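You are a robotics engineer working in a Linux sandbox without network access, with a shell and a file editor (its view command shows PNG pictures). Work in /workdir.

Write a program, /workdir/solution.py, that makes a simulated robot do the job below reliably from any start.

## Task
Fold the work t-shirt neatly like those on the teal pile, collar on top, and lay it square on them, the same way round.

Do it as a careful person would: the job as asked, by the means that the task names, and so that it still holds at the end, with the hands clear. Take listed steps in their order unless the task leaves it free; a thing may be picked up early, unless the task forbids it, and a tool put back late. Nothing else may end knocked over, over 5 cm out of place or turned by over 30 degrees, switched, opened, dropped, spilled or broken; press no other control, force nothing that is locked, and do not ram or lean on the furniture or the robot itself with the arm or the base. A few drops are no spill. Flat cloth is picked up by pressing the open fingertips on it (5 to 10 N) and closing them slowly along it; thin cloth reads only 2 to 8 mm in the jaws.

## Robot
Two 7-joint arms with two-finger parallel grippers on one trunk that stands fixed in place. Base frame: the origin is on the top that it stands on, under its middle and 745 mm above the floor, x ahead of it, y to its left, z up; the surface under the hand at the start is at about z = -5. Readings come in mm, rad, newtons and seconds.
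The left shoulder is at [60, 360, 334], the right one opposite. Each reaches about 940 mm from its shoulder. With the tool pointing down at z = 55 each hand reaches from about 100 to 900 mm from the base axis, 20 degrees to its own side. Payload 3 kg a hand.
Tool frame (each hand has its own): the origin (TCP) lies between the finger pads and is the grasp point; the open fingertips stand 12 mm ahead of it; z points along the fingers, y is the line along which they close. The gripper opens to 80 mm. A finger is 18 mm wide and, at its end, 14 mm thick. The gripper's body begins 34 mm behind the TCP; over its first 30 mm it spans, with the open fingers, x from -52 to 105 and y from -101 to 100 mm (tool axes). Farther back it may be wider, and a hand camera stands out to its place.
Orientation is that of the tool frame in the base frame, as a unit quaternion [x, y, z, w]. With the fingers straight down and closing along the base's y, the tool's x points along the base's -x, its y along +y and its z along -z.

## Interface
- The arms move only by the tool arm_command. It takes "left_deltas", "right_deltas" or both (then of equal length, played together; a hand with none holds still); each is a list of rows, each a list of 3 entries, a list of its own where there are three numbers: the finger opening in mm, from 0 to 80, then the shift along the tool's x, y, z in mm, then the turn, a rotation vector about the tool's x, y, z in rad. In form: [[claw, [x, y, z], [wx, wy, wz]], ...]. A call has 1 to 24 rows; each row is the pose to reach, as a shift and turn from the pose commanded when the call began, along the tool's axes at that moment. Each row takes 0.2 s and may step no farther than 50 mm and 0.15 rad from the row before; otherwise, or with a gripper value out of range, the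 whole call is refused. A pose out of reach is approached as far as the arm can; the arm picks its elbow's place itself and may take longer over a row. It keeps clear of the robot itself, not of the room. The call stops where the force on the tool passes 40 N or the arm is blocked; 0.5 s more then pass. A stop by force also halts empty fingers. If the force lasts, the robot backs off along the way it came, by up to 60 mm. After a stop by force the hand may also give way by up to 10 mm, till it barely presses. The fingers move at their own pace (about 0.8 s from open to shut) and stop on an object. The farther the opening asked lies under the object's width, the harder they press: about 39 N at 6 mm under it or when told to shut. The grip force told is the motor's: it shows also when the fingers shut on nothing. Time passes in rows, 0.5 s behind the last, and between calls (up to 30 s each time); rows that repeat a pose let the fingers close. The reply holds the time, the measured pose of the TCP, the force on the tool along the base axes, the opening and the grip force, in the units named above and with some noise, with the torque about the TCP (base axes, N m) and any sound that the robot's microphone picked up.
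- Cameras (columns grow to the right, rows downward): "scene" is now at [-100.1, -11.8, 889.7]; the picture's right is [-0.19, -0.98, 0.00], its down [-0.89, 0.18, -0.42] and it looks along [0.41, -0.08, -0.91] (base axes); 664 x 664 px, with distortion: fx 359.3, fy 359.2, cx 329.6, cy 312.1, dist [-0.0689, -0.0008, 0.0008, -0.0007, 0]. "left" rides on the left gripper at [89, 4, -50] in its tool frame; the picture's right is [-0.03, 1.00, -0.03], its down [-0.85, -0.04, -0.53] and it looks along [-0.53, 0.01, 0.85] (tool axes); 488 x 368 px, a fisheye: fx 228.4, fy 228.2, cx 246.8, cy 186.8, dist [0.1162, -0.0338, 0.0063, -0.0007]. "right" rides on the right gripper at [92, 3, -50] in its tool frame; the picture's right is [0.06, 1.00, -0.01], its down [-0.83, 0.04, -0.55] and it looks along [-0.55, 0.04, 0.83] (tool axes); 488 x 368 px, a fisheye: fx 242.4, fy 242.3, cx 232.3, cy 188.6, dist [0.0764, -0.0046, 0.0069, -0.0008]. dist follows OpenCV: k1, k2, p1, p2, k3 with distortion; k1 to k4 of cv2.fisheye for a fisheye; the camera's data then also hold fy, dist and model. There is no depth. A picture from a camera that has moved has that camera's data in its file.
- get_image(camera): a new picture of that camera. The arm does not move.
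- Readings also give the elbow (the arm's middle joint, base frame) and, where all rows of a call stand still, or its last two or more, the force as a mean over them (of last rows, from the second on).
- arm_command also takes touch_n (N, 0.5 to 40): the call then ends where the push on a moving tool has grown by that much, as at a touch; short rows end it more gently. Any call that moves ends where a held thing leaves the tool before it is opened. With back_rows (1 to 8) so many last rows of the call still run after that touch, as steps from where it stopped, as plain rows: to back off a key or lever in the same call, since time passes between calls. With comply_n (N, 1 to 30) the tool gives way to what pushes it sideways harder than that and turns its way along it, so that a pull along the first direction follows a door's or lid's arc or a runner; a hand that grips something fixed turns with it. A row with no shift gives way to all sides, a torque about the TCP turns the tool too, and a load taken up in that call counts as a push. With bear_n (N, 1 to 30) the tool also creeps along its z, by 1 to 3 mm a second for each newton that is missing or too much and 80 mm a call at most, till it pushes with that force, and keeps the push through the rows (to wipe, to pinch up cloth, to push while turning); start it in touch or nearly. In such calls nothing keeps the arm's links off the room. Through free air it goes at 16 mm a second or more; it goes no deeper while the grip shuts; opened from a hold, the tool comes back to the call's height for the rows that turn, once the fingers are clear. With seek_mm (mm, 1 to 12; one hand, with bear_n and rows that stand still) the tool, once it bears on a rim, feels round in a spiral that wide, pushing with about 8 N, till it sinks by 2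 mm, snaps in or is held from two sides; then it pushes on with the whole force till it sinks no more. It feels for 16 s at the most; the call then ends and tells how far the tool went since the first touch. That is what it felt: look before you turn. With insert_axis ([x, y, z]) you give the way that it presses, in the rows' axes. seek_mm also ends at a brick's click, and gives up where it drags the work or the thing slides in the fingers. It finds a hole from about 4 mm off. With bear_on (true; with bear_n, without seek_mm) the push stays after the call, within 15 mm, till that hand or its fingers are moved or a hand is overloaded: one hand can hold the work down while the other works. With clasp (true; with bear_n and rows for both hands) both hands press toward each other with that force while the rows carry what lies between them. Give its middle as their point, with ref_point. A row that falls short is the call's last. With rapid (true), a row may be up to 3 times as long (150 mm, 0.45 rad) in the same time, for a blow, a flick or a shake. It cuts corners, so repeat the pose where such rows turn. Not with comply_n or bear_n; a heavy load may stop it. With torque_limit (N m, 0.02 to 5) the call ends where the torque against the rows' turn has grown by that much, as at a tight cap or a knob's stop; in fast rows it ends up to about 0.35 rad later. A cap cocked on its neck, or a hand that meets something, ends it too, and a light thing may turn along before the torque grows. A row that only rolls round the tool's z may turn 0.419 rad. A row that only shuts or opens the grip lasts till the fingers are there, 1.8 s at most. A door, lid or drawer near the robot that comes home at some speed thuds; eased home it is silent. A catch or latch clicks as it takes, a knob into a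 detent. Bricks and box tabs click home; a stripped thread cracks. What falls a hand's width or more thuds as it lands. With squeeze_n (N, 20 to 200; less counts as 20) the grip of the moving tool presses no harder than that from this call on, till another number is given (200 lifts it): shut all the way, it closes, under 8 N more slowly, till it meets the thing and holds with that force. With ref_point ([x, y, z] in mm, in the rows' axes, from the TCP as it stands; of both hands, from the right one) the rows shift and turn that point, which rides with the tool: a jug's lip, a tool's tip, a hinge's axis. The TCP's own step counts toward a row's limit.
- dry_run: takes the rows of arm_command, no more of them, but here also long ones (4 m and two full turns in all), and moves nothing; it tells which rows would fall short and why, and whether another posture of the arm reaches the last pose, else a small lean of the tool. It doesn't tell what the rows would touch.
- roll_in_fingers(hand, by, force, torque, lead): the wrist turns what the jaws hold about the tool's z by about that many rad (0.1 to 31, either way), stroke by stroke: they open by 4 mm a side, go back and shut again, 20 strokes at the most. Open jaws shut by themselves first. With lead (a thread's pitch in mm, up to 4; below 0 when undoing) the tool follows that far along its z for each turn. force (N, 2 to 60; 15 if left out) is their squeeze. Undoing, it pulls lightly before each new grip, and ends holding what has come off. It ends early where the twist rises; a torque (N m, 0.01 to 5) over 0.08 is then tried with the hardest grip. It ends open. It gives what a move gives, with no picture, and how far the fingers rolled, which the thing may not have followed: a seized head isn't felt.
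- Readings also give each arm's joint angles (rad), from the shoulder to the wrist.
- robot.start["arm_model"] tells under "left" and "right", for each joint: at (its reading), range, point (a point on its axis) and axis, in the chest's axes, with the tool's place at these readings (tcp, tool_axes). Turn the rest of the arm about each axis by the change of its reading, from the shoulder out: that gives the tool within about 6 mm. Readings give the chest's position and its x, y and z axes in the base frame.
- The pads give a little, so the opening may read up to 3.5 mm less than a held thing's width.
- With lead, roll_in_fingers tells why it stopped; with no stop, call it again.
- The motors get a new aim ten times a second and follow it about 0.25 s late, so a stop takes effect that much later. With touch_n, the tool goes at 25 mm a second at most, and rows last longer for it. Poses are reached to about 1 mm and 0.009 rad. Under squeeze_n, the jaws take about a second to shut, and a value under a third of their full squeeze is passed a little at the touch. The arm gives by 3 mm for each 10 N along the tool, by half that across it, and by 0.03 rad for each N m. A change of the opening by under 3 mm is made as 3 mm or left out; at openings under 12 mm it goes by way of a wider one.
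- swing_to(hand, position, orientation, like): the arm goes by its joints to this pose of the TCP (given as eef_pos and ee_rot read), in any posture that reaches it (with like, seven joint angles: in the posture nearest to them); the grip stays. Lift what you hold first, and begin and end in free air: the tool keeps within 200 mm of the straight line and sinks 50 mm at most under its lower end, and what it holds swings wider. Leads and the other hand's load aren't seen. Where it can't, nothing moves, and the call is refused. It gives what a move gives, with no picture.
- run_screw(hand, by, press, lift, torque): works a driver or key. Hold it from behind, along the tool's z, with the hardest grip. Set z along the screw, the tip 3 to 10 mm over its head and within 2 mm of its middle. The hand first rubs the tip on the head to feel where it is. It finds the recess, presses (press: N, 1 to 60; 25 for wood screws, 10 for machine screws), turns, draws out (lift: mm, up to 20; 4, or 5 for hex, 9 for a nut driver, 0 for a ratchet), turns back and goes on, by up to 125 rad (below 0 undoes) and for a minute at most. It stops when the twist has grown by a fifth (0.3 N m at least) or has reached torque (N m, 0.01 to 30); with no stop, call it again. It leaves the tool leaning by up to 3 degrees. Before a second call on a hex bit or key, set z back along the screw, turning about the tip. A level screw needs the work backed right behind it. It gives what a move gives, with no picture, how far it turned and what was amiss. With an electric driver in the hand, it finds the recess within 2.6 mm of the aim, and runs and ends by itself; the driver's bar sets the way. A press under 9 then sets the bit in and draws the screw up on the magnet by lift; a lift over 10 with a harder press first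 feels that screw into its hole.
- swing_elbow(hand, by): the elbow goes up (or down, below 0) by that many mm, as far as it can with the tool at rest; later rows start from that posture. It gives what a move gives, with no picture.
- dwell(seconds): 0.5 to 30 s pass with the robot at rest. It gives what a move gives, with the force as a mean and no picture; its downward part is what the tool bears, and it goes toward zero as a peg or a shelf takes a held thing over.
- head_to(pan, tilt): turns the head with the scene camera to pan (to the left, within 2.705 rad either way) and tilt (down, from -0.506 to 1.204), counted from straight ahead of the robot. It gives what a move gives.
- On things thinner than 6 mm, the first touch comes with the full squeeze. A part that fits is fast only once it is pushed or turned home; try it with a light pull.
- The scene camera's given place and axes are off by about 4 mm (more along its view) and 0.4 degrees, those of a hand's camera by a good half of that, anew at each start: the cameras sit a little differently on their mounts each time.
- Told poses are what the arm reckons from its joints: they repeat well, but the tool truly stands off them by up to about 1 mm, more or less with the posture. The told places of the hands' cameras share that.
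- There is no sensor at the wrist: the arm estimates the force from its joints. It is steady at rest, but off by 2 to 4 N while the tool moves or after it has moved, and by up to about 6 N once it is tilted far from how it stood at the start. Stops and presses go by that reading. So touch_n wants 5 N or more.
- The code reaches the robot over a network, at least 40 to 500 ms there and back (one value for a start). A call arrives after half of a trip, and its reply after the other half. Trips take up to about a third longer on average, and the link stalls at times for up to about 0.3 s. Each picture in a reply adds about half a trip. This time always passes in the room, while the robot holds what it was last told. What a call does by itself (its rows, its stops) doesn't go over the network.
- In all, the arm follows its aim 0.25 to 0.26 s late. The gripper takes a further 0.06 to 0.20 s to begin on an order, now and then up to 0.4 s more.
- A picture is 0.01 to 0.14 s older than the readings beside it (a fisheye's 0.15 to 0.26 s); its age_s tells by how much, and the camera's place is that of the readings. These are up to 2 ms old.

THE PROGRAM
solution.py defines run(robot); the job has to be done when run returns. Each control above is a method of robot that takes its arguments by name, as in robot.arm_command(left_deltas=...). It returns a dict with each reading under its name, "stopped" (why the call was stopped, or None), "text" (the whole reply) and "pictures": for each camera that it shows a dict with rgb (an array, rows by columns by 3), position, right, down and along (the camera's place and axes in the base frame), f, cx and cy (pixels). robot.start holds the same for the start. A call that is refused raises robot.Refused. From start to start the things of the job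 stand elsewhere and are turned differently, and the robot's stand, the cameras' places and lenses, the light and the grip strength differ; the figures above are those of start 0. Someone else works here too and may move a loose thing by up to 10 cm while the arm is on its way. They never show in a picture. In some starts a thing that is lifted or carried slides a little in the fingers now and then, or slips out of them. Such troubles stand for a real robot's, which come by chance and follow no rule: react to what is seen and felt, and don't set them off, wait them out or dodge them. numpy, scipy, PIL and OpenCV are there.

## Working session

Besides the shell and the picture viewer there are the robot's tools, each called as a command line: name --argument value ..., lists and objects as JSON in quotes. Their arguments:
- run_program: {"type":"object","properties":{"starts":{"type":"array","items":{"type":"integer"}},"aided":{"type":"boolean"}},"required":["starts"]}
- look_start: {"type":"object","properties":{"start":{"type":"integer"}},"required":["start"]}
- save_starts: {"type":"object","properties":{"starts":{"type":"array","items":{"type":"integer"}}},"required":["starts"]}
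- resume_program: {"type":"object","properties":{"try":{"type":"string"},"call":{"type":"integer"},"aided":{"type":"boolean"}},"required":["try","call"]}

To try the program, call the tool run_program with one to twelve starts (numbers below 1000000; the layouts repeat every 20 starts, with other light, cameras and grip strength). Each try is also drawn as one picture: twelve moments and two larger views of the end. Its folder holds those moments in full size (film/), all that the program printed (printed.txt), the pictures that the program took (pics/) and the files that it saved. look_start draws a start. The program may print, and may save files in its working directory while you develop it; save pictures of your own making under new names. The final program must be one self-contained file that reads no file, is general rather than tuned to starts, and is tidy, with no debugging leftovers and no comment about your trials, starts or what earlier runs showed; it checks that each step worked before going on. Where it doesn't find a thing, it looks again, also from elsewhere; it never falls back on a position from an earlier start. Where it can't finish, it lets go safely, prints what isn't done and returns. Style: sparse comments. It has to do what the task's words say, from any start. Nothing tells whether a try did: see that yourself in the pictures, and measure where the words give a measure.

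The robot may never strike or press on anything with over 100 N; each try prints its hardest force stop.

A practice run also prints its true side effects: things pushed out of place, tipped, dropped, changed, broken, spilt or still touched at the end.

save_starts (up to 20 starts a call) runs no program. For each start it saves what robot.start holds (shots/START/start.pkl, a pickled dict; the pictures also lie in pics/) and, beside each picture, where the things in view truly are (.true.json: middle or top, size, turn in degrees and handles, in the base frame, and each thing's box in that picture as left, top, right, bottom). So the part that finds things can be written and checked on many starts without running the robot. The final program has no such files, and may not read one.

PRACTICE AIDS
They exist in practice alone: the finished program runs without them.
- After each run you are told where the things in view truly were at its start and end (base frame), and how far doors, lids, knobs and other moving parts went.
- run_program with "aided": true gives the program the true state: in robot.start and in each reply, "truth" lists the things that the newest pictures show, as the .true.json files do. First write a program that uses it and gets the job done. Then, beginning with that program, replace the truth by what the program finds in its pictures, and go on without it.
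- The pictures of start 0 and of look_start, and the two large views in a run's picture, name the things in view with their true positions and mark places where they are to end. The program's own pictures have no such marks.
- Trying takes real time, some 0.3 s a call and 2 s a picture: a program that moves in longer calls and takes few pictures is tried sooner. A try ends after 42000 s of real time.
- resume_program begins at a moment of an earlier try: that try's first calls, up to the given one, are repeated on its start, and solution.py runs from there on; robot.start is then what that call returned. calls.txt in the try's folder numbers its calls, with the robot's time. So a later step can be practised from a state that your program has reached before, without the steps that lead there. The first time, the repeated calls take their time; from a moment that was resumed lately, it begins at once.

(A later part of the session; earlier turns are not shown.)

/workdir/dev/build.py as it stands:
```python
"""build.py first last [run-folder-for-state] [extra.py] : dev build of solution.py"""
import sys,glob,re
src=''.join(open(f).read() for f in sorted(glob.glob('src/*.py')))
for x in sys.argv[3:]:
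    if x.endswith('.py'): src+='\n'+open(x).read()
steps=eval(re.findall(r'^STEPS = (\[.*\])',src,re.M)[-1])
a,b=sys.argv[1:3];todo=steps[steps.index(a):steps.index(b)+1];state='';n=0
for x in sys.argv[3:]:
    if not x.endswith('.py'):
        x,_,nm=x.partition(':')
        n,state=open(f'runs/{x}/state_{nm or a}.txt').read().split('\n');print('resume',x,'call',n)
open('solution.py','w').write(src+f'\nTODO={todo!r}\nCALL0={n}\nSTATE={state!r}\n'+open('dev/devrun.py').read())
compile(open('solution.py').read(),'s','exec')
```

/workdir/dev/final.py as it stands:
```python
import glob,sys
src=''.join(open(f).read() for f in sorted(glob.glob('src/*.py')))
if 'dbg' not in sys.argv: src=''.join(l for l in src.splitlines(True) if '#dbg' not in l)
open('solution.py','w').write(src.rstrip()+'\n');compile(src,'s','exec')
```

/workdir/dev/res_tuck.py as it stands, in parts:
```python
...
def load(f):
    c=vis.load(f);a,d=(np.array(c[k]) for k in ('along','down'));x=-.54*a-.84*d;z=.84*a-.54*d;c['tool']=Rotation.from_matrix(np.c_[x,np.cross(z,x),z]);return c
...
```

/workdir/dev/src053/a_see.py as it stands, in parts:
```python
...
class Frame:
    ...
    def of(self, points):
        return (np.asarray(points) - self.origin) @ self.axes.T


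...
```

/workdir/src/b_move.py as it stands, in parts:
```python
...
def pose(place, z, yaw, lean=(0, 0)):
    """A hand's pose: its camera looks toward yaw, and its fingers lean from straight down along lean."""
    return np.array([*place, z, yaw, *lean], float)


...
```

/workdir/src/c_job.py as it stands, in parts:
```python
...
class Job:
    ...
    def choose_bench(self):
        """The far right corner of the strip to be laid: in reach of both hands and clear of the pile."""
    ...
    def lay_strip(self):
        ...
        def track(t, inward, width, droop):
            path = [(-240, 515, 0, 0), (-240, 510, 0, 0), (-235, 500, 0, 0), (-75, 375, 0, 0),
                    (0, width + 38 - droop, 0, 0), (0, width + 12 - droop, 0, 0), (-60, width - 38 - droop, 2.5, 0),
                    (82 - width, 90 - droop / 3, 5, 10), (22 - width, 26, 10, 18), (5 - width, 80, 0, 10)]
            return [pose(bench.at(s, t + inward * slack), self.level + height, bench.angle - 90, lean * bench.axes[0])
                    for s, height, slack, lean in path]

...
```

View /workdir/pics/h.png

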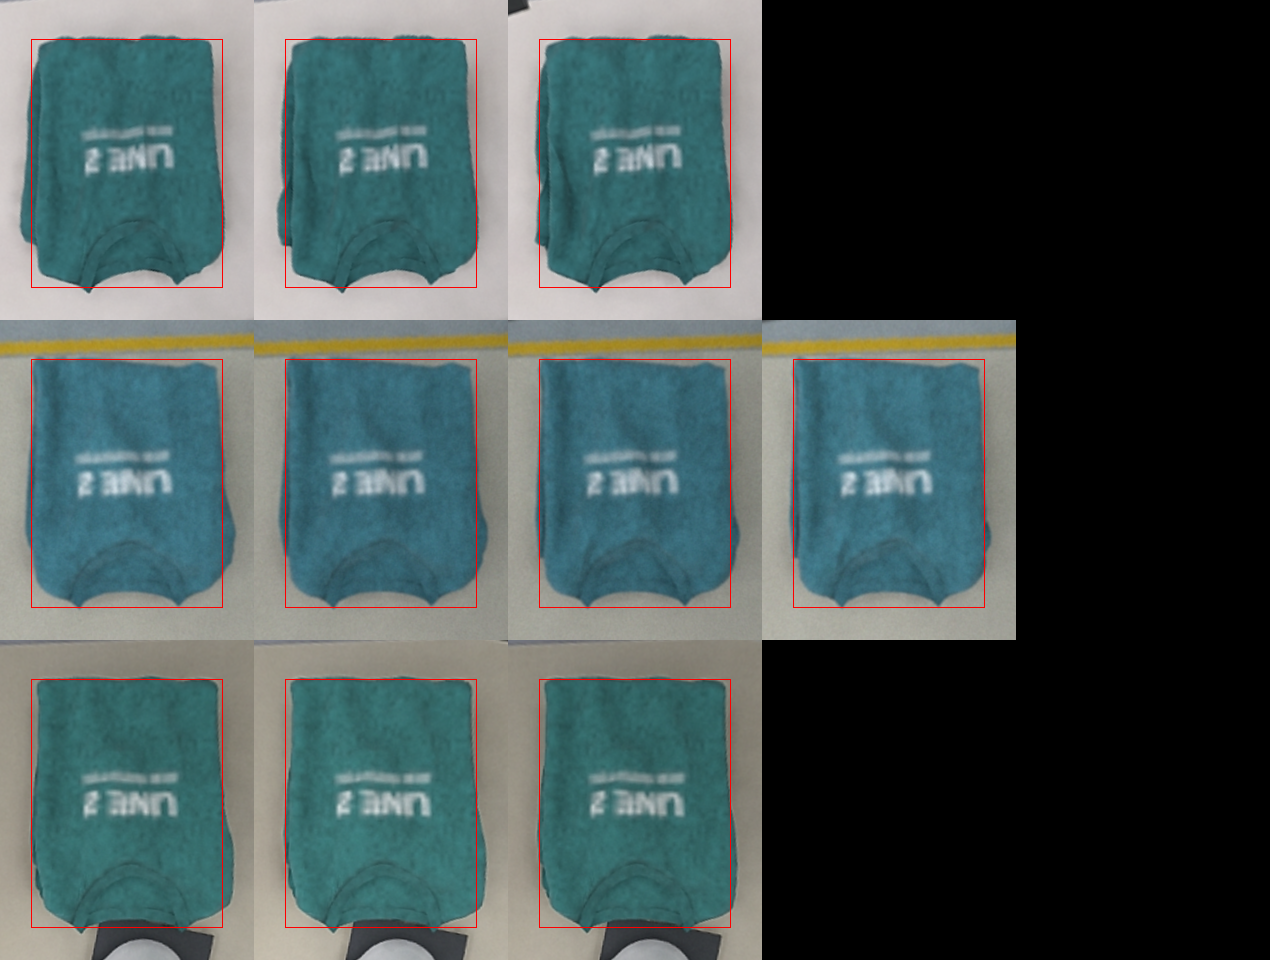

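```bash
cd /workdir && python dev/final.py && cp solution.py dev/sol_063.py && cp -r src dev/src063 && diff dev/sol_053.py solution.py
```

```text
415c415
<             touched = bool(stopped) and "as much as was asked" in stopped
---
>             touched = "touch_n" in options and "the force on the tool" in (stopped or "")
725,728c725,726
<         if not arms.move(station(pile.frame, 35, self.level + 30), station(pile.frame, 25, self.level + 23),
<                          step=15, touch_n=15):
<             z = arms.feel("left", 14) + 2.5
<             arms.move(station(pile.frame, 25, z + 3))
---
>         z = self.level + 21  # the fingertips stay just off the table
>         if not arms.move(station(pile.frame, 35, z + 10), station(pile.frame, 25, z + 3), step=15, touch_n=15):
821c819
<     def tuck_in(self, side, s, depth):
---
>     def tuck_in(self, side, s, depth, opening):
824c822
<         s = np.clip(s, 75, length - 60)
---
>         s = np.clip(s, 45 + opening / 2, length - 30 - opening / 2)
829c827
<         arms.grip["left"] = OPEN
---
>         arms.grip["left"] = opening
845c843
<         for allowed, depth in ((13, 14), (18, 21)):
---
>         for allowed, depth, opening in ((14, 17, 45), (17, 25, 28), (18, 31, 28)):
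848c846
<                 self.tuck_in(side, np.median(s[side * t > (side * t).max() - 4]), depth)
---
>                 self.tuck_in(side, np.median(s[side * t > (side * t).max() - 4]), depth, opening)
```

run_program --starts '[144,145,146,147,148,149,150,151,160,162,157,159]'

```text
start 144: the program ran to its end; ended at 237 s after 102 calls; force stops 0; side effects: none; picture: runs/063_start144/film.png
truly, at the start (base frame, mm): work t-shirt middle [389.0, -60.0, 1.0], its own corners (two of the hem, then the upper outer ends) [[634.0, -272.0, -8.0], [683.0, 188.0, 4.0], [286.0, 260.0, 4.0], [241.0, -408.0, -2.0]], the middle of its top edge [156.0, -71.0, -8.0], 72% lying open; folded work t-shirt middle [458.0, 510.0, 20.0], turned 86.0 degrees; folded work t-shirt middle [454.0, 513.0, 0.0], turned 84.0 degrees
truly, at the end (base frame, mm): work t-shirt middle [479.0, 506.0, 43.0], its own corners (two of the hem, then the upper outer ends) [[330.0, 418.0, 38.0], [345.0, 580.0, 34.0], [407.0, 517.0, 35.0], [386.0, 539.0, 52.0]], the middle of its top edge [297.0, 518.0, 32.0], 29% lying open; folded work t-shirt middle [459.0, 506.0, 20.0], turned 86.0 degrees; folded work t-shirt middle [455.0, 510.0, 0.0], turned 83.0 degrees

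start 145: the program ran to its end; ended at 194 s after 85 calls; force stops 0; side effects: none; picture: runs/063_start145/film.png
truly, at the start (base frame, mm): work t-shirt middle [425.0, -44.0, 9.0], its own corners (two of the hem, then the upper outer ends) [[667.0, -260.0, 1.0], [722.0, 200.0, 12.0], [326.0, 277.0, 13.0], [272.0, -390.0, 5.0]], the middle of its top edge [192.0, -52.0, 1.0], 72% lying open; folded work t-shirt middle [520.0, 510.0, 28.0], turned 90.0 degrees; folded work t-shirt middle [515.0, 509.0, 8.0], turned 88.0 degrees
truly, at the end (base frame, mm): work t-shirt middle [540.0, 512.0, 52.0], its own corners (two of the hem, then the upper outer ends) [[387.0, 424.0, 48.0], [407.0, 621.0, 41.0], [465.0, 544.0, 53.0], [453.0, 514.0, 65.0]], the middle of its top edge [355.0, 495.0, 40.0], 29% lying open; folded work t-shirt middle [522.0, 505.0, 28.0], turned 90.0 degrees; folded work t-shirt middle [517.0, 504.0, 8.0], turned 88.0 degrees

start 146: the program ran to its end; ended at 198 s after 85 calls; force stops 0; side effects: none; picture: runs/063_start146/film.png
truly, at the start (base frame, mm): work t-shirt middle [380.0, -57.0, 8.0], its own corners (two of the hem, then the upper outer ends) [[639.0, -251.0, -1.0], [656.0, 211.0, 11.0], [254.0, 256.0, 11.0], [256.0, -414.0, 4.0]], the middle of its top edge [149.0, -84.0, -1.0], 72% lying open; folded work t-shirt middle [545.0, 485.0, 27.0], turned 73.0 degrees; folded work t-shirt middle [544.0, 499.0, 6.0], turned 70.0 degrees
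truly, at the end (base frame, mm): work t-shirt middle [556.0, 481.0, 50.0], its own corners (two of the hem, then the upper outer ends) [[413.0, 449.0, 43.0], [452.0, 569.0, 46.0], [495.0, 506.0, 42.0], [463.0, 529.0, 59.0]], the middle of its top edge [383.0, 547.0, 38.0], 30% lying open; folded work t-shirt middle [545.0, 482.0, 27.0], turned 73.0 degrees; folded work t-shirt middle [544.0, 495.0, 6.0], turned 70.0 degrees

start 147: the program ran to its end; ended at 161 s after 77 calls; force stops 0; side effects: none; picture: runs/063_start147/film.png
truly, at the start (base frame, mm): work t-shirt middle [378.0, -64.0, 6.0], its own corners (two of the hem, then the upper outer ends) [[650.0, -241.0, -3.0], [635.0, 221.0, 9.0], [232.0, 238.0, 10.0], [279.0, -430.0, 2.0]], the middle of its top edge [149.0, -107.0, -3.0], 72% lying open; folded work t-shirt middle [419.0, 505.0, 25.0], turned 98.0 degrees; folded work t-shirt middle [414.0, 509.0, 5.0], turned 95.0 degrees
truly, at the end (base frame, mm): work t-shirt middle [442.0, 516.0, 51.0], its own corners (two of the hem, then the upper outer ends) [[310.0, 403.0, 44.0], [306.0, 564.0, 38.0], [384.0, 531.0, 50.0], [358.0, 522.0, 63.0]], the middle of its top edge [264.0, 475.0, 37.0], 29% lying open; folded work t-shirt middle [418.0, 502.0, 25.0], turned 98.0 degrees; folded work t-shirt middle [413.0, 507.0, 5.0], turned 95.0 degrees

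start 148: the program ran to its end; ended at 191 s after 84 calls; force stops 0; side effects: none; picture: runs/063_start148/film.png
truly, at the start (base frame, mm): work t-shirt middle [375.0, -32.0, 2.0], its own corners (two of the hem, then the upper outer ends) [[650.0, -204.0, -6.0], [628.0, 258.0, 5.0], [224.0, 269.0, 6.0], [282.0, -398.0, -1.0]], the middle of its top edge [147.0, -78.0, -6.0], 72% lying open; folded work t-shirt middle [552.0, 496.0, 21.0], turned 85.0 degrees; folded work t-shirt middle [546.0, 503.0, 1.0], turned 82.0 degrees
truly, at the end (base frame, mm): work t-shirt middle [574.0, 495.0, 47.0], its own corners (two of the hem, then the upper outer ends) [[426.0, 431.0, 36.0], [447.0, 560.0, 36.0], [513.0, 511.0, 40.0], [510.0, 556.0, 62.0]], the middle of its top edge [391.0, 512.0, 33.0], 28% lying open; folded work t-shirt middle [550.0, 491.0, 21.0], turned 85.0 degrees; folded work t-shirt middle [546.0, 498.0, 1.0], turned 83.0 degrees

start 149: the program ran to its end; ended at 219 s after 89 calls; force stops 0; side effects: none; picture: runs/063_start149/film.png
truly, at the start (base frame, mm): work t-shirt middle [368.0, 1.0, 7.0], its own corners (two of the hem, then the upper outer ends) [[651.0, -155.0, -2.0], [603.0, 305.0, 10.0], [199.0, 292.0, 10.0], [295.0, -370.0, 3.0]], the middle of its top edge [143.0, -58.0, -2.0], 72% lying open; folded work t-shirt middle [385.0, 535.0, 26.0], turned 88.0 degrees; folded work t-shirt middle [380.0, 549.0, 6.0], turned 86.0 degrees
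truly, at the end (base frame, mm): work t-shirt middle [399.0, 526.0, 49.0], its own corners (two of the hem, then the upper outer ends) [[272.0, 478.0, 40.0], [273.0, 602.0, 40.0], [341.0, 563.0, 54.0], [276.0, 517.0, 37.0]], the middle of its top edge [205.0, 535.0, 38.0], 29% lying open; folded work t-shirt middle [386.0, 528.0, 26.0], turned 88.0 degrees; folded work t-shirt middle [381.0, 542.0, 6.0], turned 85.0 degrees

start 150: the program ran to its end; ended at 171 s after 87 calls; force stops 0; side effects: none; picture: runs/063_start150/film.png
truly, at the start (base frame, mm): work t-shirt middle [402.0, -90.0, 4.0], its own corners (two of the hem, then the upper outer ends) [[706.0, -203.0, -5.0], [591.0, 245.0, 7.0], [194.0, 175.0, 7.0], [384.0, -468.0, 0.0]], the middle of its top edge [188.0, -181.0, -5.0], 72% lying open; folded work t-shirt middle [399.0, 467.0, 23.0], turned 104.0 degrees; folded work t-shirt middle [394.0, 466.0, 3.0], turned 101.0 degrees
truly, at the end (base frame, mm): work t-shirt middle [429.0, 464.0, 46.0], its own corners (two of the hem, then the upper outer ends) [[323.0, 362.0, 40.0], [281.0, 513.0, 38.0], [368.0, 483.0, 53.0], [339.0, 439.0, 56.0]], the middle of its top edge [251.0, 436.0, 34.0], 30% lying open; folded work t-shirt middle [403.0, 460.0, 23.0], turned 103.0 degrees; folded work t-shirt middle [399.0, 458.0, 3.0], turned 101.0 degrees

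start 151: the program ran to its end; ended at 193 s after 86 calls; force stops 0; side effects: none; picture: runs/063_start151/film.png
truly, at the start (base frame, mm): work t-shirt middle [353.0, 11.0, 7.0], its own corners (two of the hem, then the upper outer ends) [[615.0, -180.0, -1.0], [625.0, 283.0, 10.0], [223.0, 321.0, 11.0], [235.0, -348.0, 4.0]], the middle of its top edge [122.0, -20.0, -1.0], 72% lying open; folded work t-shirt middle [460.0, 531.0, 26.0], turned 85.0 degrees; folded work t-shirt middle [454.0, 540.0, 6.0], turned 83.0 degrees
truly, at the end (base frame, mm): work t-shirt middle [482.0, 523.0, 50.0], its own corners (two of the hem, then the upper outer ends) [[327.0, 445.0, 48.0], [334.0, 589.0, 42.0], [419.0, 531.0, 46.0], [401.0, 549.0, 55.0]], the middle of its top edge [308.0, 547.0, 38.0], 28% lying open; folded work t-shirt middle [459.0, 525.0, 26.0], turned 86.0 degrees; folded work t-shirt middle [453.0, 533.0, 6.0], turned 83.0 degrees

start 160: the program ran to its end; ended at 214 s after 100 calls; force stops 0; side effects: none; picture: runs/063_start160/film.png
truly, at the start (base frame, mm): work t-shirt middle [350.0, -5.0, 6.0], its own corners (two of the hem, then the upper outer ends) [[630.0, -169.0, -3.0], [593.0, 292.0, 9.0], [189.0, 290.0, 9.0], [269.0, -375.0, 2.0]], the middle of its top edge [124.0, -59.0, -3.0], 72% lying open
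truly, at the end (base frame, mm): work t-shirt middle [428.0, 544.0, 52.0], its own corners (two of the hem, then the upper outer ends) [[326.0, 467.0, 41.0], [307.0, 631.0, 39.0], [366.0, 570.0, 40.0], [334.0, 553.0, 48.0]], the middle of its top edge [235.0, 523.0, 36.0], 30% lying open; folded work t-shirt middle [415.0, 537.0, 25.0], turned 95.0 degrees; folded work t-shirt middle [410.0, 537.0, 4.0], turned 93.0 degrees

start 162: the program ran to its end; ended at 220 s after 99 calls; force stops 0; side effects: none; picture: runs/063_start162/film.png
truly, at the start (base frame, mm): work t-shirt middle [386.0, -30.0, 4.0], its own corners (two of the hem, then the upper outer ends) [[627.0, -246.0, -4.0], [683.0, 213.0, 7.0], [287.0, 292.0, 8.0], [232.0, -376.0, 1.0]], the middle of its top edge [153.0, -37.0, -4.0], 72% lying open; folded work t-shirt middle [478.0, 484.0, 23.0], turned 72.0 degrees; folded work t-shirt middle [477.0, 496.0, 3.0], turned 69.0 degrees
truly, at the end (base frame, mm): work t-shirt middle [509.0, 479.0, 46.0], its own corners (two of the hem, then the upper outer ends) [[350.0, 445.0, 41.0], [436.0, 640.0, 38.0], [449.0, 542.0, 40.0], [407.0, 488.0, 48.0]], the middle of its top edge [338.0, 536.0, 35.0], 29% lying open; folded work t-shirt middle [481.0, 480.0, 23.0], turned 72.0 degrees; folded work t-shirt middle [480.0, 492.0, 3.0], turned 70.0 degrees
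Not done: folding the shirt in half and laying it square on the pile: it lies 38 mm over the pile's edges, its collar 8 mm off the middle

start 157: the program ran to its end; ended at 177 s after 81 calls; force stops 0; side effects: none; picture: runs/063_start157/film.png
truly, at the start (base frame, mm): work t-shirt middle [352.0, -32.0, 6.0], its own corners (two of the hem, then the upper outer ends) [[658.0, -138.0, -3.0], [533.0, 307.0, 9.0], [137.0, 228.0, 9.0], [343.0, -410.0, 2.0]], the middle of its top edge [140.0, -128.0, -3.0], 72% lying open; folded work t-shirt middle [332.0, 499.0, 25.0], turned 104.0 degrees
truly, at the end (base frame, mm): work t-shirt middle [355.0, 508.0, 49.0], its own corners (two of the hem, then the upper outer ends) [[238.0, 395.0, 46.0], [208.0, 538.0, 39.0], [301.0, 494.0, 51.0], [264.0, 511.0, 61.0]], the middle of its top edge [176.0, 461.0, 36.0], 29% lying open; folded work t-shirt middle [337.0, 496.0, 25.0], turned 103.0 degrees; folded work t-shirt middle [332.0, 497.0, 4.0], turned 101.0 degrees

start 159: the program ran to its end; ended at 215 s after 96 calls; force stops 0; side effects: none; picture: runs/063_start159/film.png
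truly, at the start (base frame, mm): work t-shirt middle [419.0, 41.0, 3.0], its own corners (two of the hem, then the upper outer ends) [[712.0, -97.0, -5.0], [635.0, 359.0, 6.0], [233.0, 321.0, 7.0], [370.0, -334.0, 0.0]], the middle of its top edge [198.0, -33.0, -5.0], 72% lying open; folded work t-shirt middle [406.0, 602.0, 23.0], turned 103.0 degrees; folded work t-shirt middle [402.0, 602.0, 2.0], turned 101.0 degrees
truly, at the end (base frame, mm): work t-shirt middle [425.0, 608.0, 48.0], its own corners (two of the hem, then the upper outer ends) [[293.0, 499.0, 34.0], [283.0, 647.0, 37.0], [352.0, 604.0, 37.0], [334.0, 614.0, 51.0]], the middle of its top edge [250.0, 557.0, 34.0], 28% lying open; folded work t-shirt middle [409.0, 598.0, 23.0], turned 103.0 degrees; folded work t-shirt middle [404.0, 598.0, 2.0], turned 101.0 degrees
```

```bash
cd /workdir && python dev/ev2.py 6 063
```

```text
start144 pile 350 272 at [459. 509.] size 364 278 beyond box [-2, 3, -4, 10] stick 8 neck -2 turn 2.3
start145 pile 348 271 at [523. 509.] size 362 285 beyond box [-6, -1, 4, 3] stick 5 neck -16 turn 0.7
start146 pile 348 270 at [544. 484.] size 368 276 beyond box [5, -4, 3, 2] stick 8 neck 11 turn -0.1
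start147 pile 349 271 at [420. 507.] size 363 282 beyond box [-3, 3, 4, 3] stick 6 neck -8 turn 1.5
start148 pile 347 270 at [552. 493.] size 358 270 beyond box [-5, -2, -6, -4] stick 4 neck 3 turn 0.2
start149 pile 350 272 at [385. 525.] size 375 272 beyond box [5, 0, -2, -1] stick 6 neck 4 turn 1.4
start150 pile 349 272 at [406. 460.] size 352 285 beyond box [-10, 6, 3, 5] stick 10 neck 9 turn -1.9
start151 pile 351 273 at [459. 525.] size 359 282 beyond box [-15, 6, 5, 4] stick 7 neck None turn 0.0
start157 pile 350 272 at [336. 499.] size 365 277 beyond box [2, 0, 3, 6] stick 9 neck -2 turn 3.0
start159 pile 347 269 at [404. 599.] size 364 272 beyond box [-1, 0, -2, 3] stick 7 neck -10 turn 1.5
start160 pile 347 271 at [410. 540.] size 372 287 beyond box [6, -3, 5, 3] stick 4 neck -1 turn 0.5
start162 pile 348 270 at [482. 481.] size 362 274 beyond box [-13, 9, 27, -8] stick 25 neck 9 turn -0.8
```

View /workdir/pics/t.png

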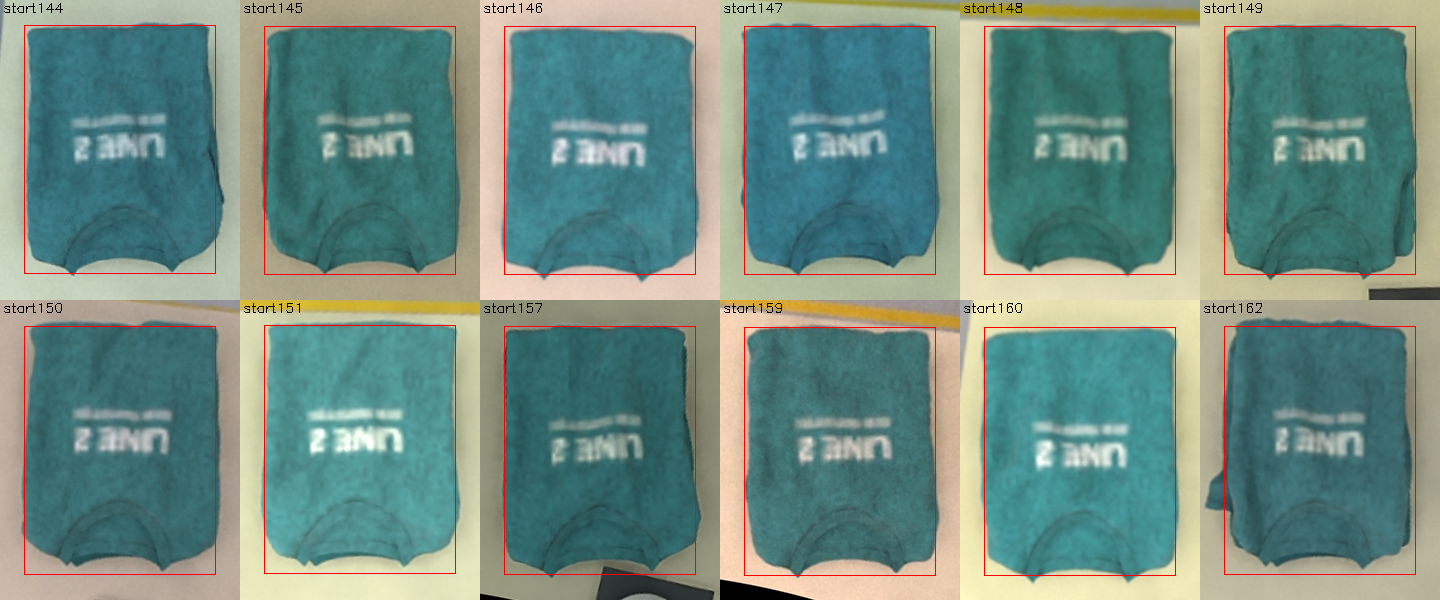

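```bash
cd /workdir && sed -i 's/1440/1700/g' dev/stages2.py && python dev/stages2.py 063_start162 063_start144 && cp pics/h.png pics/h1.png && cat dev/strip2.py
```

```text
(161, -136) (160, -136) (159, -136) (171, -136) 063_start162 27.0
(139, -157) (140, -158) (139, -154) (139, -155) 063_start144 24.0
import sys,glob,os;sys.path[:0]=['dev']
import vis
exec(''.join(open(f).read() for f in sorted(glob.glob('src/*.py'))))
def load(f):
    c=vis.load(f);a,d=(np.array(c[k]) for k in ('along','down'));x=-.54*a-.84*d;z=.84*a-.54*d;c['tool']=Rotation.from_matrix(np.c_[x,np.cross(z,x),z]);return c
ims=[];res=1.7
runs=[r for a in sys.argv[1:] for r in sorted(glob.glob(f'runs/{a}'+('' if 'start' in a else '_*')),key=lambda r:int(r.split('start')[1]))]
for r in runs:
    fr=sorted(glob.glob(r+'/pics/*right.png'))[2];fl=max(f for f in glob.glob(r+'/pics/*left.png') if f<fr)
    cs=[load(fl),load(fr)];V=View(cs,2);p=V.patches()[0];P=find_folded(p,-90);F=P.frame
    T,S=np.meshgrid(np.arange(170,-170,-res),np.arange(-30,740,res),indexing='ij');W=F.origin+S[...,None]*F.axes[0]+T[...,None]*F.axes[1]
    im=cv2.remap(np.uint8(V.rgb[...,::-1]).copy(),np.float32((950-W[...,1])/2),np.float32((1000-W[...,0])/2),cv2.INTER_CUBIC)
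    cv2.line(im,(0,100),(500,100),(0,0,255),1);cv2.putText(im,r[9:],(3,12),0,.45,(0,0,0));ims.append(im)
    s,t=F.of(p.edge).T;nk=F.of(find_neck(p,F.origin,130))
    print(r[9:],'ang',round(F.angle,1),'at',F.at(361,0).round(),'len',round(P.length),[(round(t[abs(s-q)<6].min()),round(t[abs(s-q)<6].max())) for q in (70,215,360,500,620)],'neck',nk[:,1].mean().round(),'tips ds',(nk[1,0]-nk[0,0]).round(),'hem',[round(s[abs(t-q)<8].max()) for q in (-100,0,100)])
while len(ims)%3: ims.append(ims[0]*0)
cv2.imwrite('pics/h.png',np.vstack([np.hstack(ims[i:i+3]) for i in range(0,len(ims),3)]))
```

View /workdir/pics/h1.png

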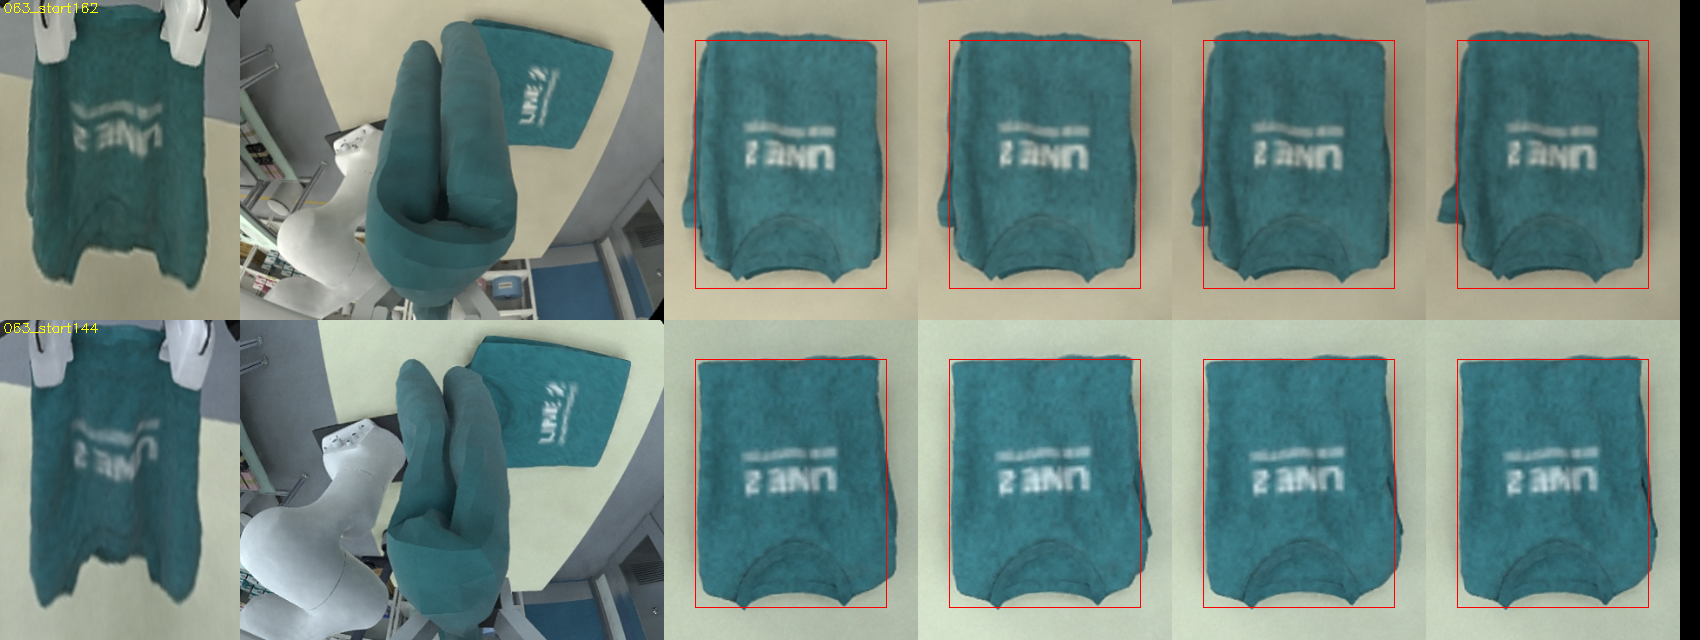

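```bash
cd /workdir && python dev/strip2.py 063_start162 053_start142 050_start122 063_start145 063_start160 053_start136 063_start146 063_start148 063_start144; cat runs/050_start122/printed.txt; ls -d runs/*start{2,22,42,102,122}
```

```text
start162 ang -101.0 at [ 501. -167.] len 671 [(-126, 117), (-123, 126), (-130, 129), (-134, 125), (-133, 148)] neck -3.0 tips ds 4.0 hem [683, 671, 672]
start142 ang -100.8 at [ 512. -171.] len 678 [(-128, 115), (-123, 124), (-128, 129), (-130, 131), (-137, 136)] neck -8.0 tips ds -3.0 hem [688, 677, 680]
start122 ang -102.1 at [ 505. -173.] len 677 [(-132, 113), (-126, 123), (-129, 128), (-130, 130), (-131, 132)] neck -12.0 tips ds -4.0 hem [685, 678, 678]
start145 ang -101.2 at [ 506. -188.] len 676 [(-137, 118), (-139, 130), (-136, 138), (-134, 133), (-127, 129)] neck -21.0 tips ds -1.0 hem [692, 676, 680]
start160 ang -92.2 at [ 520. -154.] len 664 [(-149, 119), (-142, 137), (-138, 140), (-135, 136), (-132, 140)] neck -19.0 tips ds -8.0 hem [679, 663, 665]
start136 ang -92.5 at [ 528. -144.] len 675 [(-128, 123), (-129, 129), (-133, 128), (-135, 136), (-139, 135)] neck 1.0 tips ds -1.0 hem [682, 672, 675]
start146 ang -100.7 at [ 521. -181.] len 677 [(-125, 123), (-130, 130), (-131, 134), (-136, 137), (-141, 133)] neck -7.0 tips ds -2.0 hem [686, 676, 679]
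start148 ang -96.5 at [ 504. -197.] len 674 [(-126, 124), (-131, 130), (-130, 133), (-131, 133), (-138, 135)] neck 0.0 tips ds 3.0 hem [683, 674, 673]
start144 ang -98.3 at [ 537. -152.] len 678 [(-126, 122), (-127, 129), (-131, 133), (-135, 135), (-137, 133)] neck 0.0 tips ds 4.0 hem [682, 672, 680]
PILE 29.0 348 270 LEAN 0 PINCH 4.0@28 4.0@40 STRIP [(-134, 113), (-129, 129), (-131, 132)] -13 OFF [-1. 40.] FELT 17.2 1.0 0.0 [-1. -1. -1.] OFF [ 4. -4.] APART 19 PINCH 5.7@32 7.3@32 ROLL [5. 0.] 1 BEYOND 15 7 OFF [  3. -45.] FELT 17.0 0.5 0.1 [ 0. -2.  0.] OFF [-1.  7.] [(82, 0.28)] END 81 180.4 wall 1365
runs/008_start2
runs/018_start2
runs/019_start2
runs/020_start2
runs/021_start2
runs/023_start2
runs/028_start22
runs/033_start42
runs/036_start102
runs/043_start122
runs/044_start122
runs/050_start122
```

View /workdir/pics/h.png

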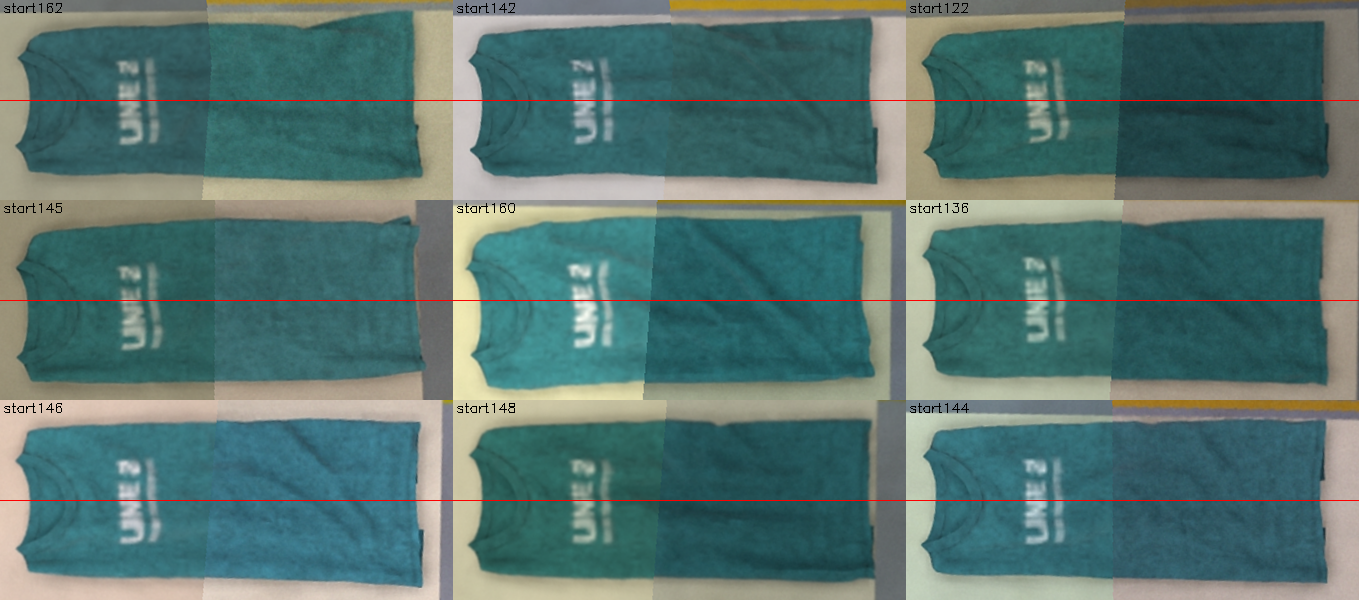

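```bash
cd /workdir && python - <<'EOF'
import json,glob
f=sorted(glob.glob('shots/0/pics/*scene*.true.json'))[0];print(json.load(open(f))[0] if isinstance(json.load(open(f)),list) else str(json.load(open(f)))[:700])
EOF
grep -n "lay_strip" -A8 runs/050_start122/log.txt | cut -c1-60
```

```text
{'time_s': 0.0, 'things': [{'name': 'work t-shirt', 'centre': [350.0, -5.0, 6.0], 'corners': [[202.0, 312.0, 8.0], [269.0, -375.0, 2.0], [630.0, -169.0, -3.0], [593.0, 292.0, 9.0]], 'top_z': 41.0, 'own_corners': [[630.0, -169.0, -3.0], [593.0, 292.0, 9.0], [189.0, 290.0, 9.0], [269.0, -375.0, 2.0]], 'lies_open': 0.72, 'neck': [124.0, -59.0, -3.0], 'box': [186, 215, 440, 394]}]}
31:[lay_strip @26 t42]
32-27 arm  t 48.1  | l [644.6, 135.5, 221.1] F[0.9, -2.9, -0
33-28 arm  t 51.6  | l [456.5, 162.4, 18.4] F[1.0, -0.2, 0.1
34-29 arm  t 53.0  | l [456.7, 162.2, 18.5] F[1.1, 0.1, 0.0]
35-30 arm  t 54.5  | l [441.7, 175.2, 71.8] F[0.7, -1.7, -0.
36-[check_strip @30 t54]
37-31 arm  t 58.1  | l [515.3, 15.8, 339.5] F[-0.6, -0.7, 0.
38-32 pic left
39-33 pic right
```

```bash
cd /workdir && cat > dev/x_hem.py <<'EOF'
def corners(self):
    c=[x for x in self.arms.reading.get('truth',[]) if 'own_corners' in x]
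    return np.array(c[0]['own_corners']) if c else np.zeros((4,3))
_lay=Job.lay_strip
def lay(self):
    arms=self.arms;b=self.choose_bench();c=corners(self)
    rel=lambda p,h:[int(x) for x in (*(b.of(p[:2])-b.of(arms.pose[h][:2])),p[2]-arms.pose[h][2])]
    print('\nHANG hem',rel(c[1],'right'),'sleeve',rel(c[2],'left'),'edge',self.table.of(b.origin).round(),end=' ')
    cmd=self.robot.arm_command
    def spy(**k):
        r=cmd(**k);arms.reading=r;c=corners(self)
        if k['left_deltas'][0][0]==0 or len(k['left_deltas'])>1: print('|',[int(x) for x in (b.of(c[1,:2])[0],c[1,2]-self.level)],int(b.of(c[2,:2])[0]),end=' ')
        return r
    self.robot.arm_command=spy;_lay(self);del self.robot.arm_command
Job.lay_strip=lay
EOF
python dev/build.py survey check_strip dev/x_hem.py
```

```text
(no output)
```

run_program --starts '[162,142,122,145,160,136,146,144]' --aided true

```text
start 162: the program ran to its end; ended at 55 s after 34 calls; force stops 0; side effects: none; picture: runs/064_start162/film.png
truly, at the start (base frame, mm): work t-shirt middle [386.0, -30.0, 4.0], its own corners (two of the hem, then the upper outer ends) [[627.0, -246.0, -4.0], [683.0, 213.0, 7.0], [287.0, 292.0, 8.0], [232.0, -376.0, 1.0]], the middle of its top edge [153.0, -37.0, -4.0], 72% lying open; folded work t-shirt middle [478.0, 484.0, 23.0], turned 72.0 degrees; folded work t-shirt middle [477.0, 496.0, 3.0], turned 69.0 degrees
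truly, at the end (base frame, mm): work t-shirt middle [504.0, -136.0, 2.0], its own corners (two of the hem, then the upper outer ends) [[399.0, -483.0, -4.0], [493.0, -482.0, -4.0], [456.0, 17.0, -5.0], [580.0, 35.0, -1.0]], the middle of its top edge [563.0, 161.0, -4.0], 46% lying open
PILE 27.0 347 270 LEAN 0 PINCH 3.7@36 4.4@30 
HANG hem [-2, 0, -350] sleeve [25, -137, -458] edge [-30.  80.] | [-32, 3] -188 | [-65, 3] -194 | [-65, 3] -194 STRIP [(-132, 107), (-120, 120), (-125, 125)] -11 [(32, 0.46)] END 33 54.0 wall 319

start 142: the program ran to its end; ended at 50 s after 34 calls; force stops 0; side effects: none; picture: runs/064_start142/film.png
truly, at the start (base frame, mm): work t-shirt middle [386.0, -30.0, 4.0], its own corners (two of the hem, then the upper outer ends) [[627.0, -246.0, -4.0], [683.0, 213.0, 7.0], [287.0, 292.0, 8.0], [232.0, -376.0, 1.0]], the middle of its top edge [153.0, -37.0, -4.0], 72% lying open; folded work t-shirt middle [478.0, 484.0, 23.0], turned 72.0 degrees; folded work t-shirt middle [477.0, 496.0, 3.0], turned 69.0 degrees
truly, at the end (base frame, mm): work t-shirt middle [513.0, -136.0, 1.0], its own corners (two of the hem, then the upper outer ends) [[384.0, -481.0, -4.0], [511.0, -498.0, -4.0], [476.0, 10.0, -5.0], [603.0, 28.0, -1.0]], the middle of its top edge [569.0, 163.0, -4.0], 50% lying open
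PILE 32.0 348 270 LEAN 0 PINCH 3.6@38 3.9@38 
HANG hem [8, -6, -351] sleeve [32, -139, -456] edge [-30.  80.] | [-46, 3] -177 | [-51, 3] -178 | [-51, 3] -178 STRIP [(-128, 121), (-129, 126), (-140, 140)] -2 [(32, 0.5)] END 33 48.9 wall 289

start 122: the program ran to its end; ended at 63 s after 34 calls; force stops 0; side effects: none; picture: runs/064_start122/film.png
truly, at the start (base frame, mm): work t-shirt middle [386.0, -30.0, 4.0], its own corners (two of the hem, then the upper outer ends) [[627.0, -246.0, -4.0], [683.0, 213.0, 7.0], [287.0, 292.0, 8.0], [232.0, -376.0, 1.0]], the middle of its top edge [153.0, -37.0, -4.0], 72% lying open; folded work t-shirt middle [478.0, 484.0, 23.0], turned 72.0 degrees; folded work t-shirt middle [477.0, 496.0, 3.0], turned 69.0 degrees
truly, at the end (base frame, mm): work t-shirt middle [507.0, -135.0, 1.0], its own corners (two of the hem, then the upper outer ends) [[395.0, -483.0, -4.0], [503.0, -493.0, -4.0], [464.0, 15.0, -5.0], [602.0, 31.0, -1.0]], the middle of its top edge [556.0, 165.0, -4.0], 49% lying open
PILE 27.0 349 271 LEAN 0 PINCH 4.0@27 4.4@39 
HANG hem [10, -6, -351] sleeve [27, -133, -456] edge [-30.  80.] | [-36, 3] -182 | [-54, 3] -183 | [-54, 3] -184 STRIP [(-130, 118), (-130, 118), (-138, 139)] -8 [(34, 0.49)] END 33 61.0 wall 356

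start 145: the program ran to its end; ended at 59 s after 36 calls; force stops 0; side effects: none; picture: runs/064_start145/film.png
truly, at the start (base frame, mm): work t-shirt middle [425.0, -44.0, 9.0], its own corners (two of the hem, then the upper outer ends) [[667.0, -260.0, 1.0], [722.0, 200.0, 12.0], [326.0, 277.0, 13.0], [272.0, -390.0, 5.0]], the middle of its top edge [192.0, -52.0, 1.0], 72% lying open; folded work t-shirt middle [520.0, 510.0, 28.0], turned 90.0 degrees; folded work t-shirt middle [515.0, 509.0, 8.0], turned 88.0 degrees
truly, at the end (base frame, mm): work t-shirt middle [510.0, -156.0, 6.0], its own corners (two of the hem, then the upper outer ends) [[415.0, -499.0, 0.0], [542.0, -513.0, 0.0], [498.0, -24.0, 0.0], [601.0, 5.0, 4.0]], the middle of its top edge [555.0, 142.0, 1.0], 50% lying open
PILE 32.0 347 271 LEAN 0 PINCH 3.6@26 3.9@26 
HANG hem [19, 0, -342] sleeve [35, -161, -447] edge [-81.   3.] | [-23, 3] -147 | [-28, 3] -148 | [-31, 3] -148 STRIP [(-125, 120), (-130, 131), (-125, 145)] -6 [(30, 0.5)] END 35 58.1 wall 345

start 160: the program ran to its end; ended at 50 s after 35 calls; force stops 0; side effects: none; picture: runs/064_start160/film.png
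truly, at the start (base frame, mm): work t-shirt middle [350.0, -5.0, 6.0], its own corners (two of the hem, then the upper outer ends) [[630.0, -169.0, -3.0], [593.0, 292.0, 9.0], [189.0, 290.0, 9.0], [269.0, -375.0, 2.0]], the middle of its top edge [124.0, -59.0, -3.0], 72% lying open
truly, at the end (base frame, mm): work t-shirt middle [522.0, -103.0, 5.0], its own corners (two of the hem, then the upper outer ends) [[468.0, -456.0, -3.0], [597.0, -446.0, -3.0], [508.0, 17.0, -4.0], [571.0, 75.0, 3.0]], the middle of its top edge [525.0, 195.0, -3.0], 50% lying open
PILE 32.0 347 270 LEAN 0 PINCH 3.6@38 3.9@38 
HANG hem [21, 0, -346] sleeve [36, -163, -440] edge [-33.  76.] | [-25, 3] -135 | [-30, 3] -136 | [-30, 3] -135 STRIP [(-137, 127), (-140, 134), (-140, 146)] -3 [(35, 0.5)] END 34 49.3 wall 335

start 136: the program ran to its end; ended at 55 s after 35 calls; force stops 0; side effects: none; picture: runs/064_start136/film.png
truly, at the start (base frame, mm): work t-shirt middle [436.0, -51.0, 3.0], its own corners (two of the hem, then the upper outer ends) [[698.0, -242.0, -6.0], [708.0, 220.0, 6.0], [306.0, 259.0, 6.0], [318.0, -411.0, -1.0]], the middle of its top edge [206.0, -82.0, -6.0], 72% lying open; folded work t-shirt middle [399.0, 540.0, 22.0], turned 87.0 degrees; folded work t-shirt middle [394.0, 548.0, 1.0], turned 85.0 degrees
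truly, at the end (base frame, mm): work t-shirt middle [528.0, -101.0, -1.0], its own corners (two of the hem, then the upper outer ends) [[461.0, -458.0, -6.0], [566.0, -452.0, -6.0], [477.0, 38.0, -7.0], [598.0, 70.0, -2.0]], the middle of its top edge [543.0, 200.0, -6.0], 51% lying open
PILE 24.0 349 272 LEAN 0 PINCH 4.3@11 4.3@9 
HANG hem [20, 0, -357] sleeve [32, -144, -452] edge [-51.  80.] | [-37, 3] -176 | [-59, 3] -177 | [-59, 3] -177 STRIP [(-128, 122), (-132, 130), (-139, 135)] -1 [(32, 0.51)] END 34 54.0 wall 325

start 146: the program ran to its end; ended at 63 s after 37 calls; force stops 0; side effects: none; picture: runs/064_start146/film.png
truly, at the start (base frame, mm): work t-shirt middle [380.0, -57.0, 8.0], its own corners (two of the hem, then the upper outer ends) [[639.0, -251.0, -1.0], [656.0, 211.0, 11.0], [254.0, 256.0, 11.0], [256.0, -414.0, 4.0]], the middle of its top edge [149.0, -84.0, -1.0], 72% lying open; folded work t-shirt middle [545.0, 485.0, 27.0], turned 73.0 degrees; folded work t-shirt middle [544.0, 499.0, 6.0], turned 70.0 degrees
truly, at the end (base frame, mm): work t-shirt middle [521.0, -136.0, 4.0], its own corners (two of the hem, then the upper outer ends) [[403.0, -475.0, -1.0], [488.0, -485.0, -1.0], [501.0, 8.0, -2.0], [610.0, 11.0, 2.0]], the middle of its top edge [577.0, 161.0, -1.0], 51% lying open
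PILE 26.0 349 271 LEAN 6 PINCH 4.1@22 5.0@6 
HANG hem [8, 20, -360] sleeve [32, -142, -451] edge [-79.  40.] | [-51, 2] -163 | [-76, 2] -163 | [-78, 2] -162 STRIP [(-138, 112), (-134, 136), (-132, 132)] -18 [(27, 0.51)] END 36 61.7 wall 355

start 144: the program ran to its end; ended at 58 s after 34 calls; force stops 0; side effects: none; picture: runs/064_start144/film.png
truly, at the start (base frame, mm): work t-shirt middle [389.0, -60.0, 1.0], its own corners (two of the hem, then the upper outer ends) [[634.0, -272.0, -8.0], [683.0, 188.0, 4.0], [286.0, 260.0, 4.0], [241.0, -408.0, -2.0]], the middle of its top edge [156.0, -71.0, -8.0], 72% lying open; folded work t-shirt middle [458.0, 510.0, 20.0], turned 86.0 degrees; folded work t-shirt middle [454.0, 513.0, 0.0], turned 84.0 degrees
truly, at the end (base frame, mm): work t-shirt middle [540.0, -122.0, -2.0], its own corners (two of the hem, then the upper outer ends) [[437.0, -472.0, -8.0], [547.0, -484.0, -8.0], [492.0, 28.0, -8.0], [622.0, 42.0, -5.0]], the middle of its top edge [580.0, 182.0, -8.0], 51% lying open
PILE 26.0 348 271 LEAN 0 PINCH 4.2@25 4.2@26 
HANG hem [11, -3, -352] sleeve [29, -136, -452] edge [-30.  80.] | [-39, 2] -181 | [-50, 2] -183 | [-50, 2] -183 STRIP [(-127, 123), (-129, 133), (-139, 136)] -4 [(32, 0.51)] END 33 56.9 wall 322
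```

```bash
cd /workdir && python - <<'EOF'
p='src/c_job.py';s=open(p).read()
s=s.replace("(-235, 500, 0, 0), (-75, 375, 0, 0),","(-235, 500, 0, 0), (-75, 375 - 2 * droop, 0, 0),")
open(p,'w').write(s)
EOF
python dev/build.py survey check_strip dev/x_hem.py
```

```text
(no output)
```

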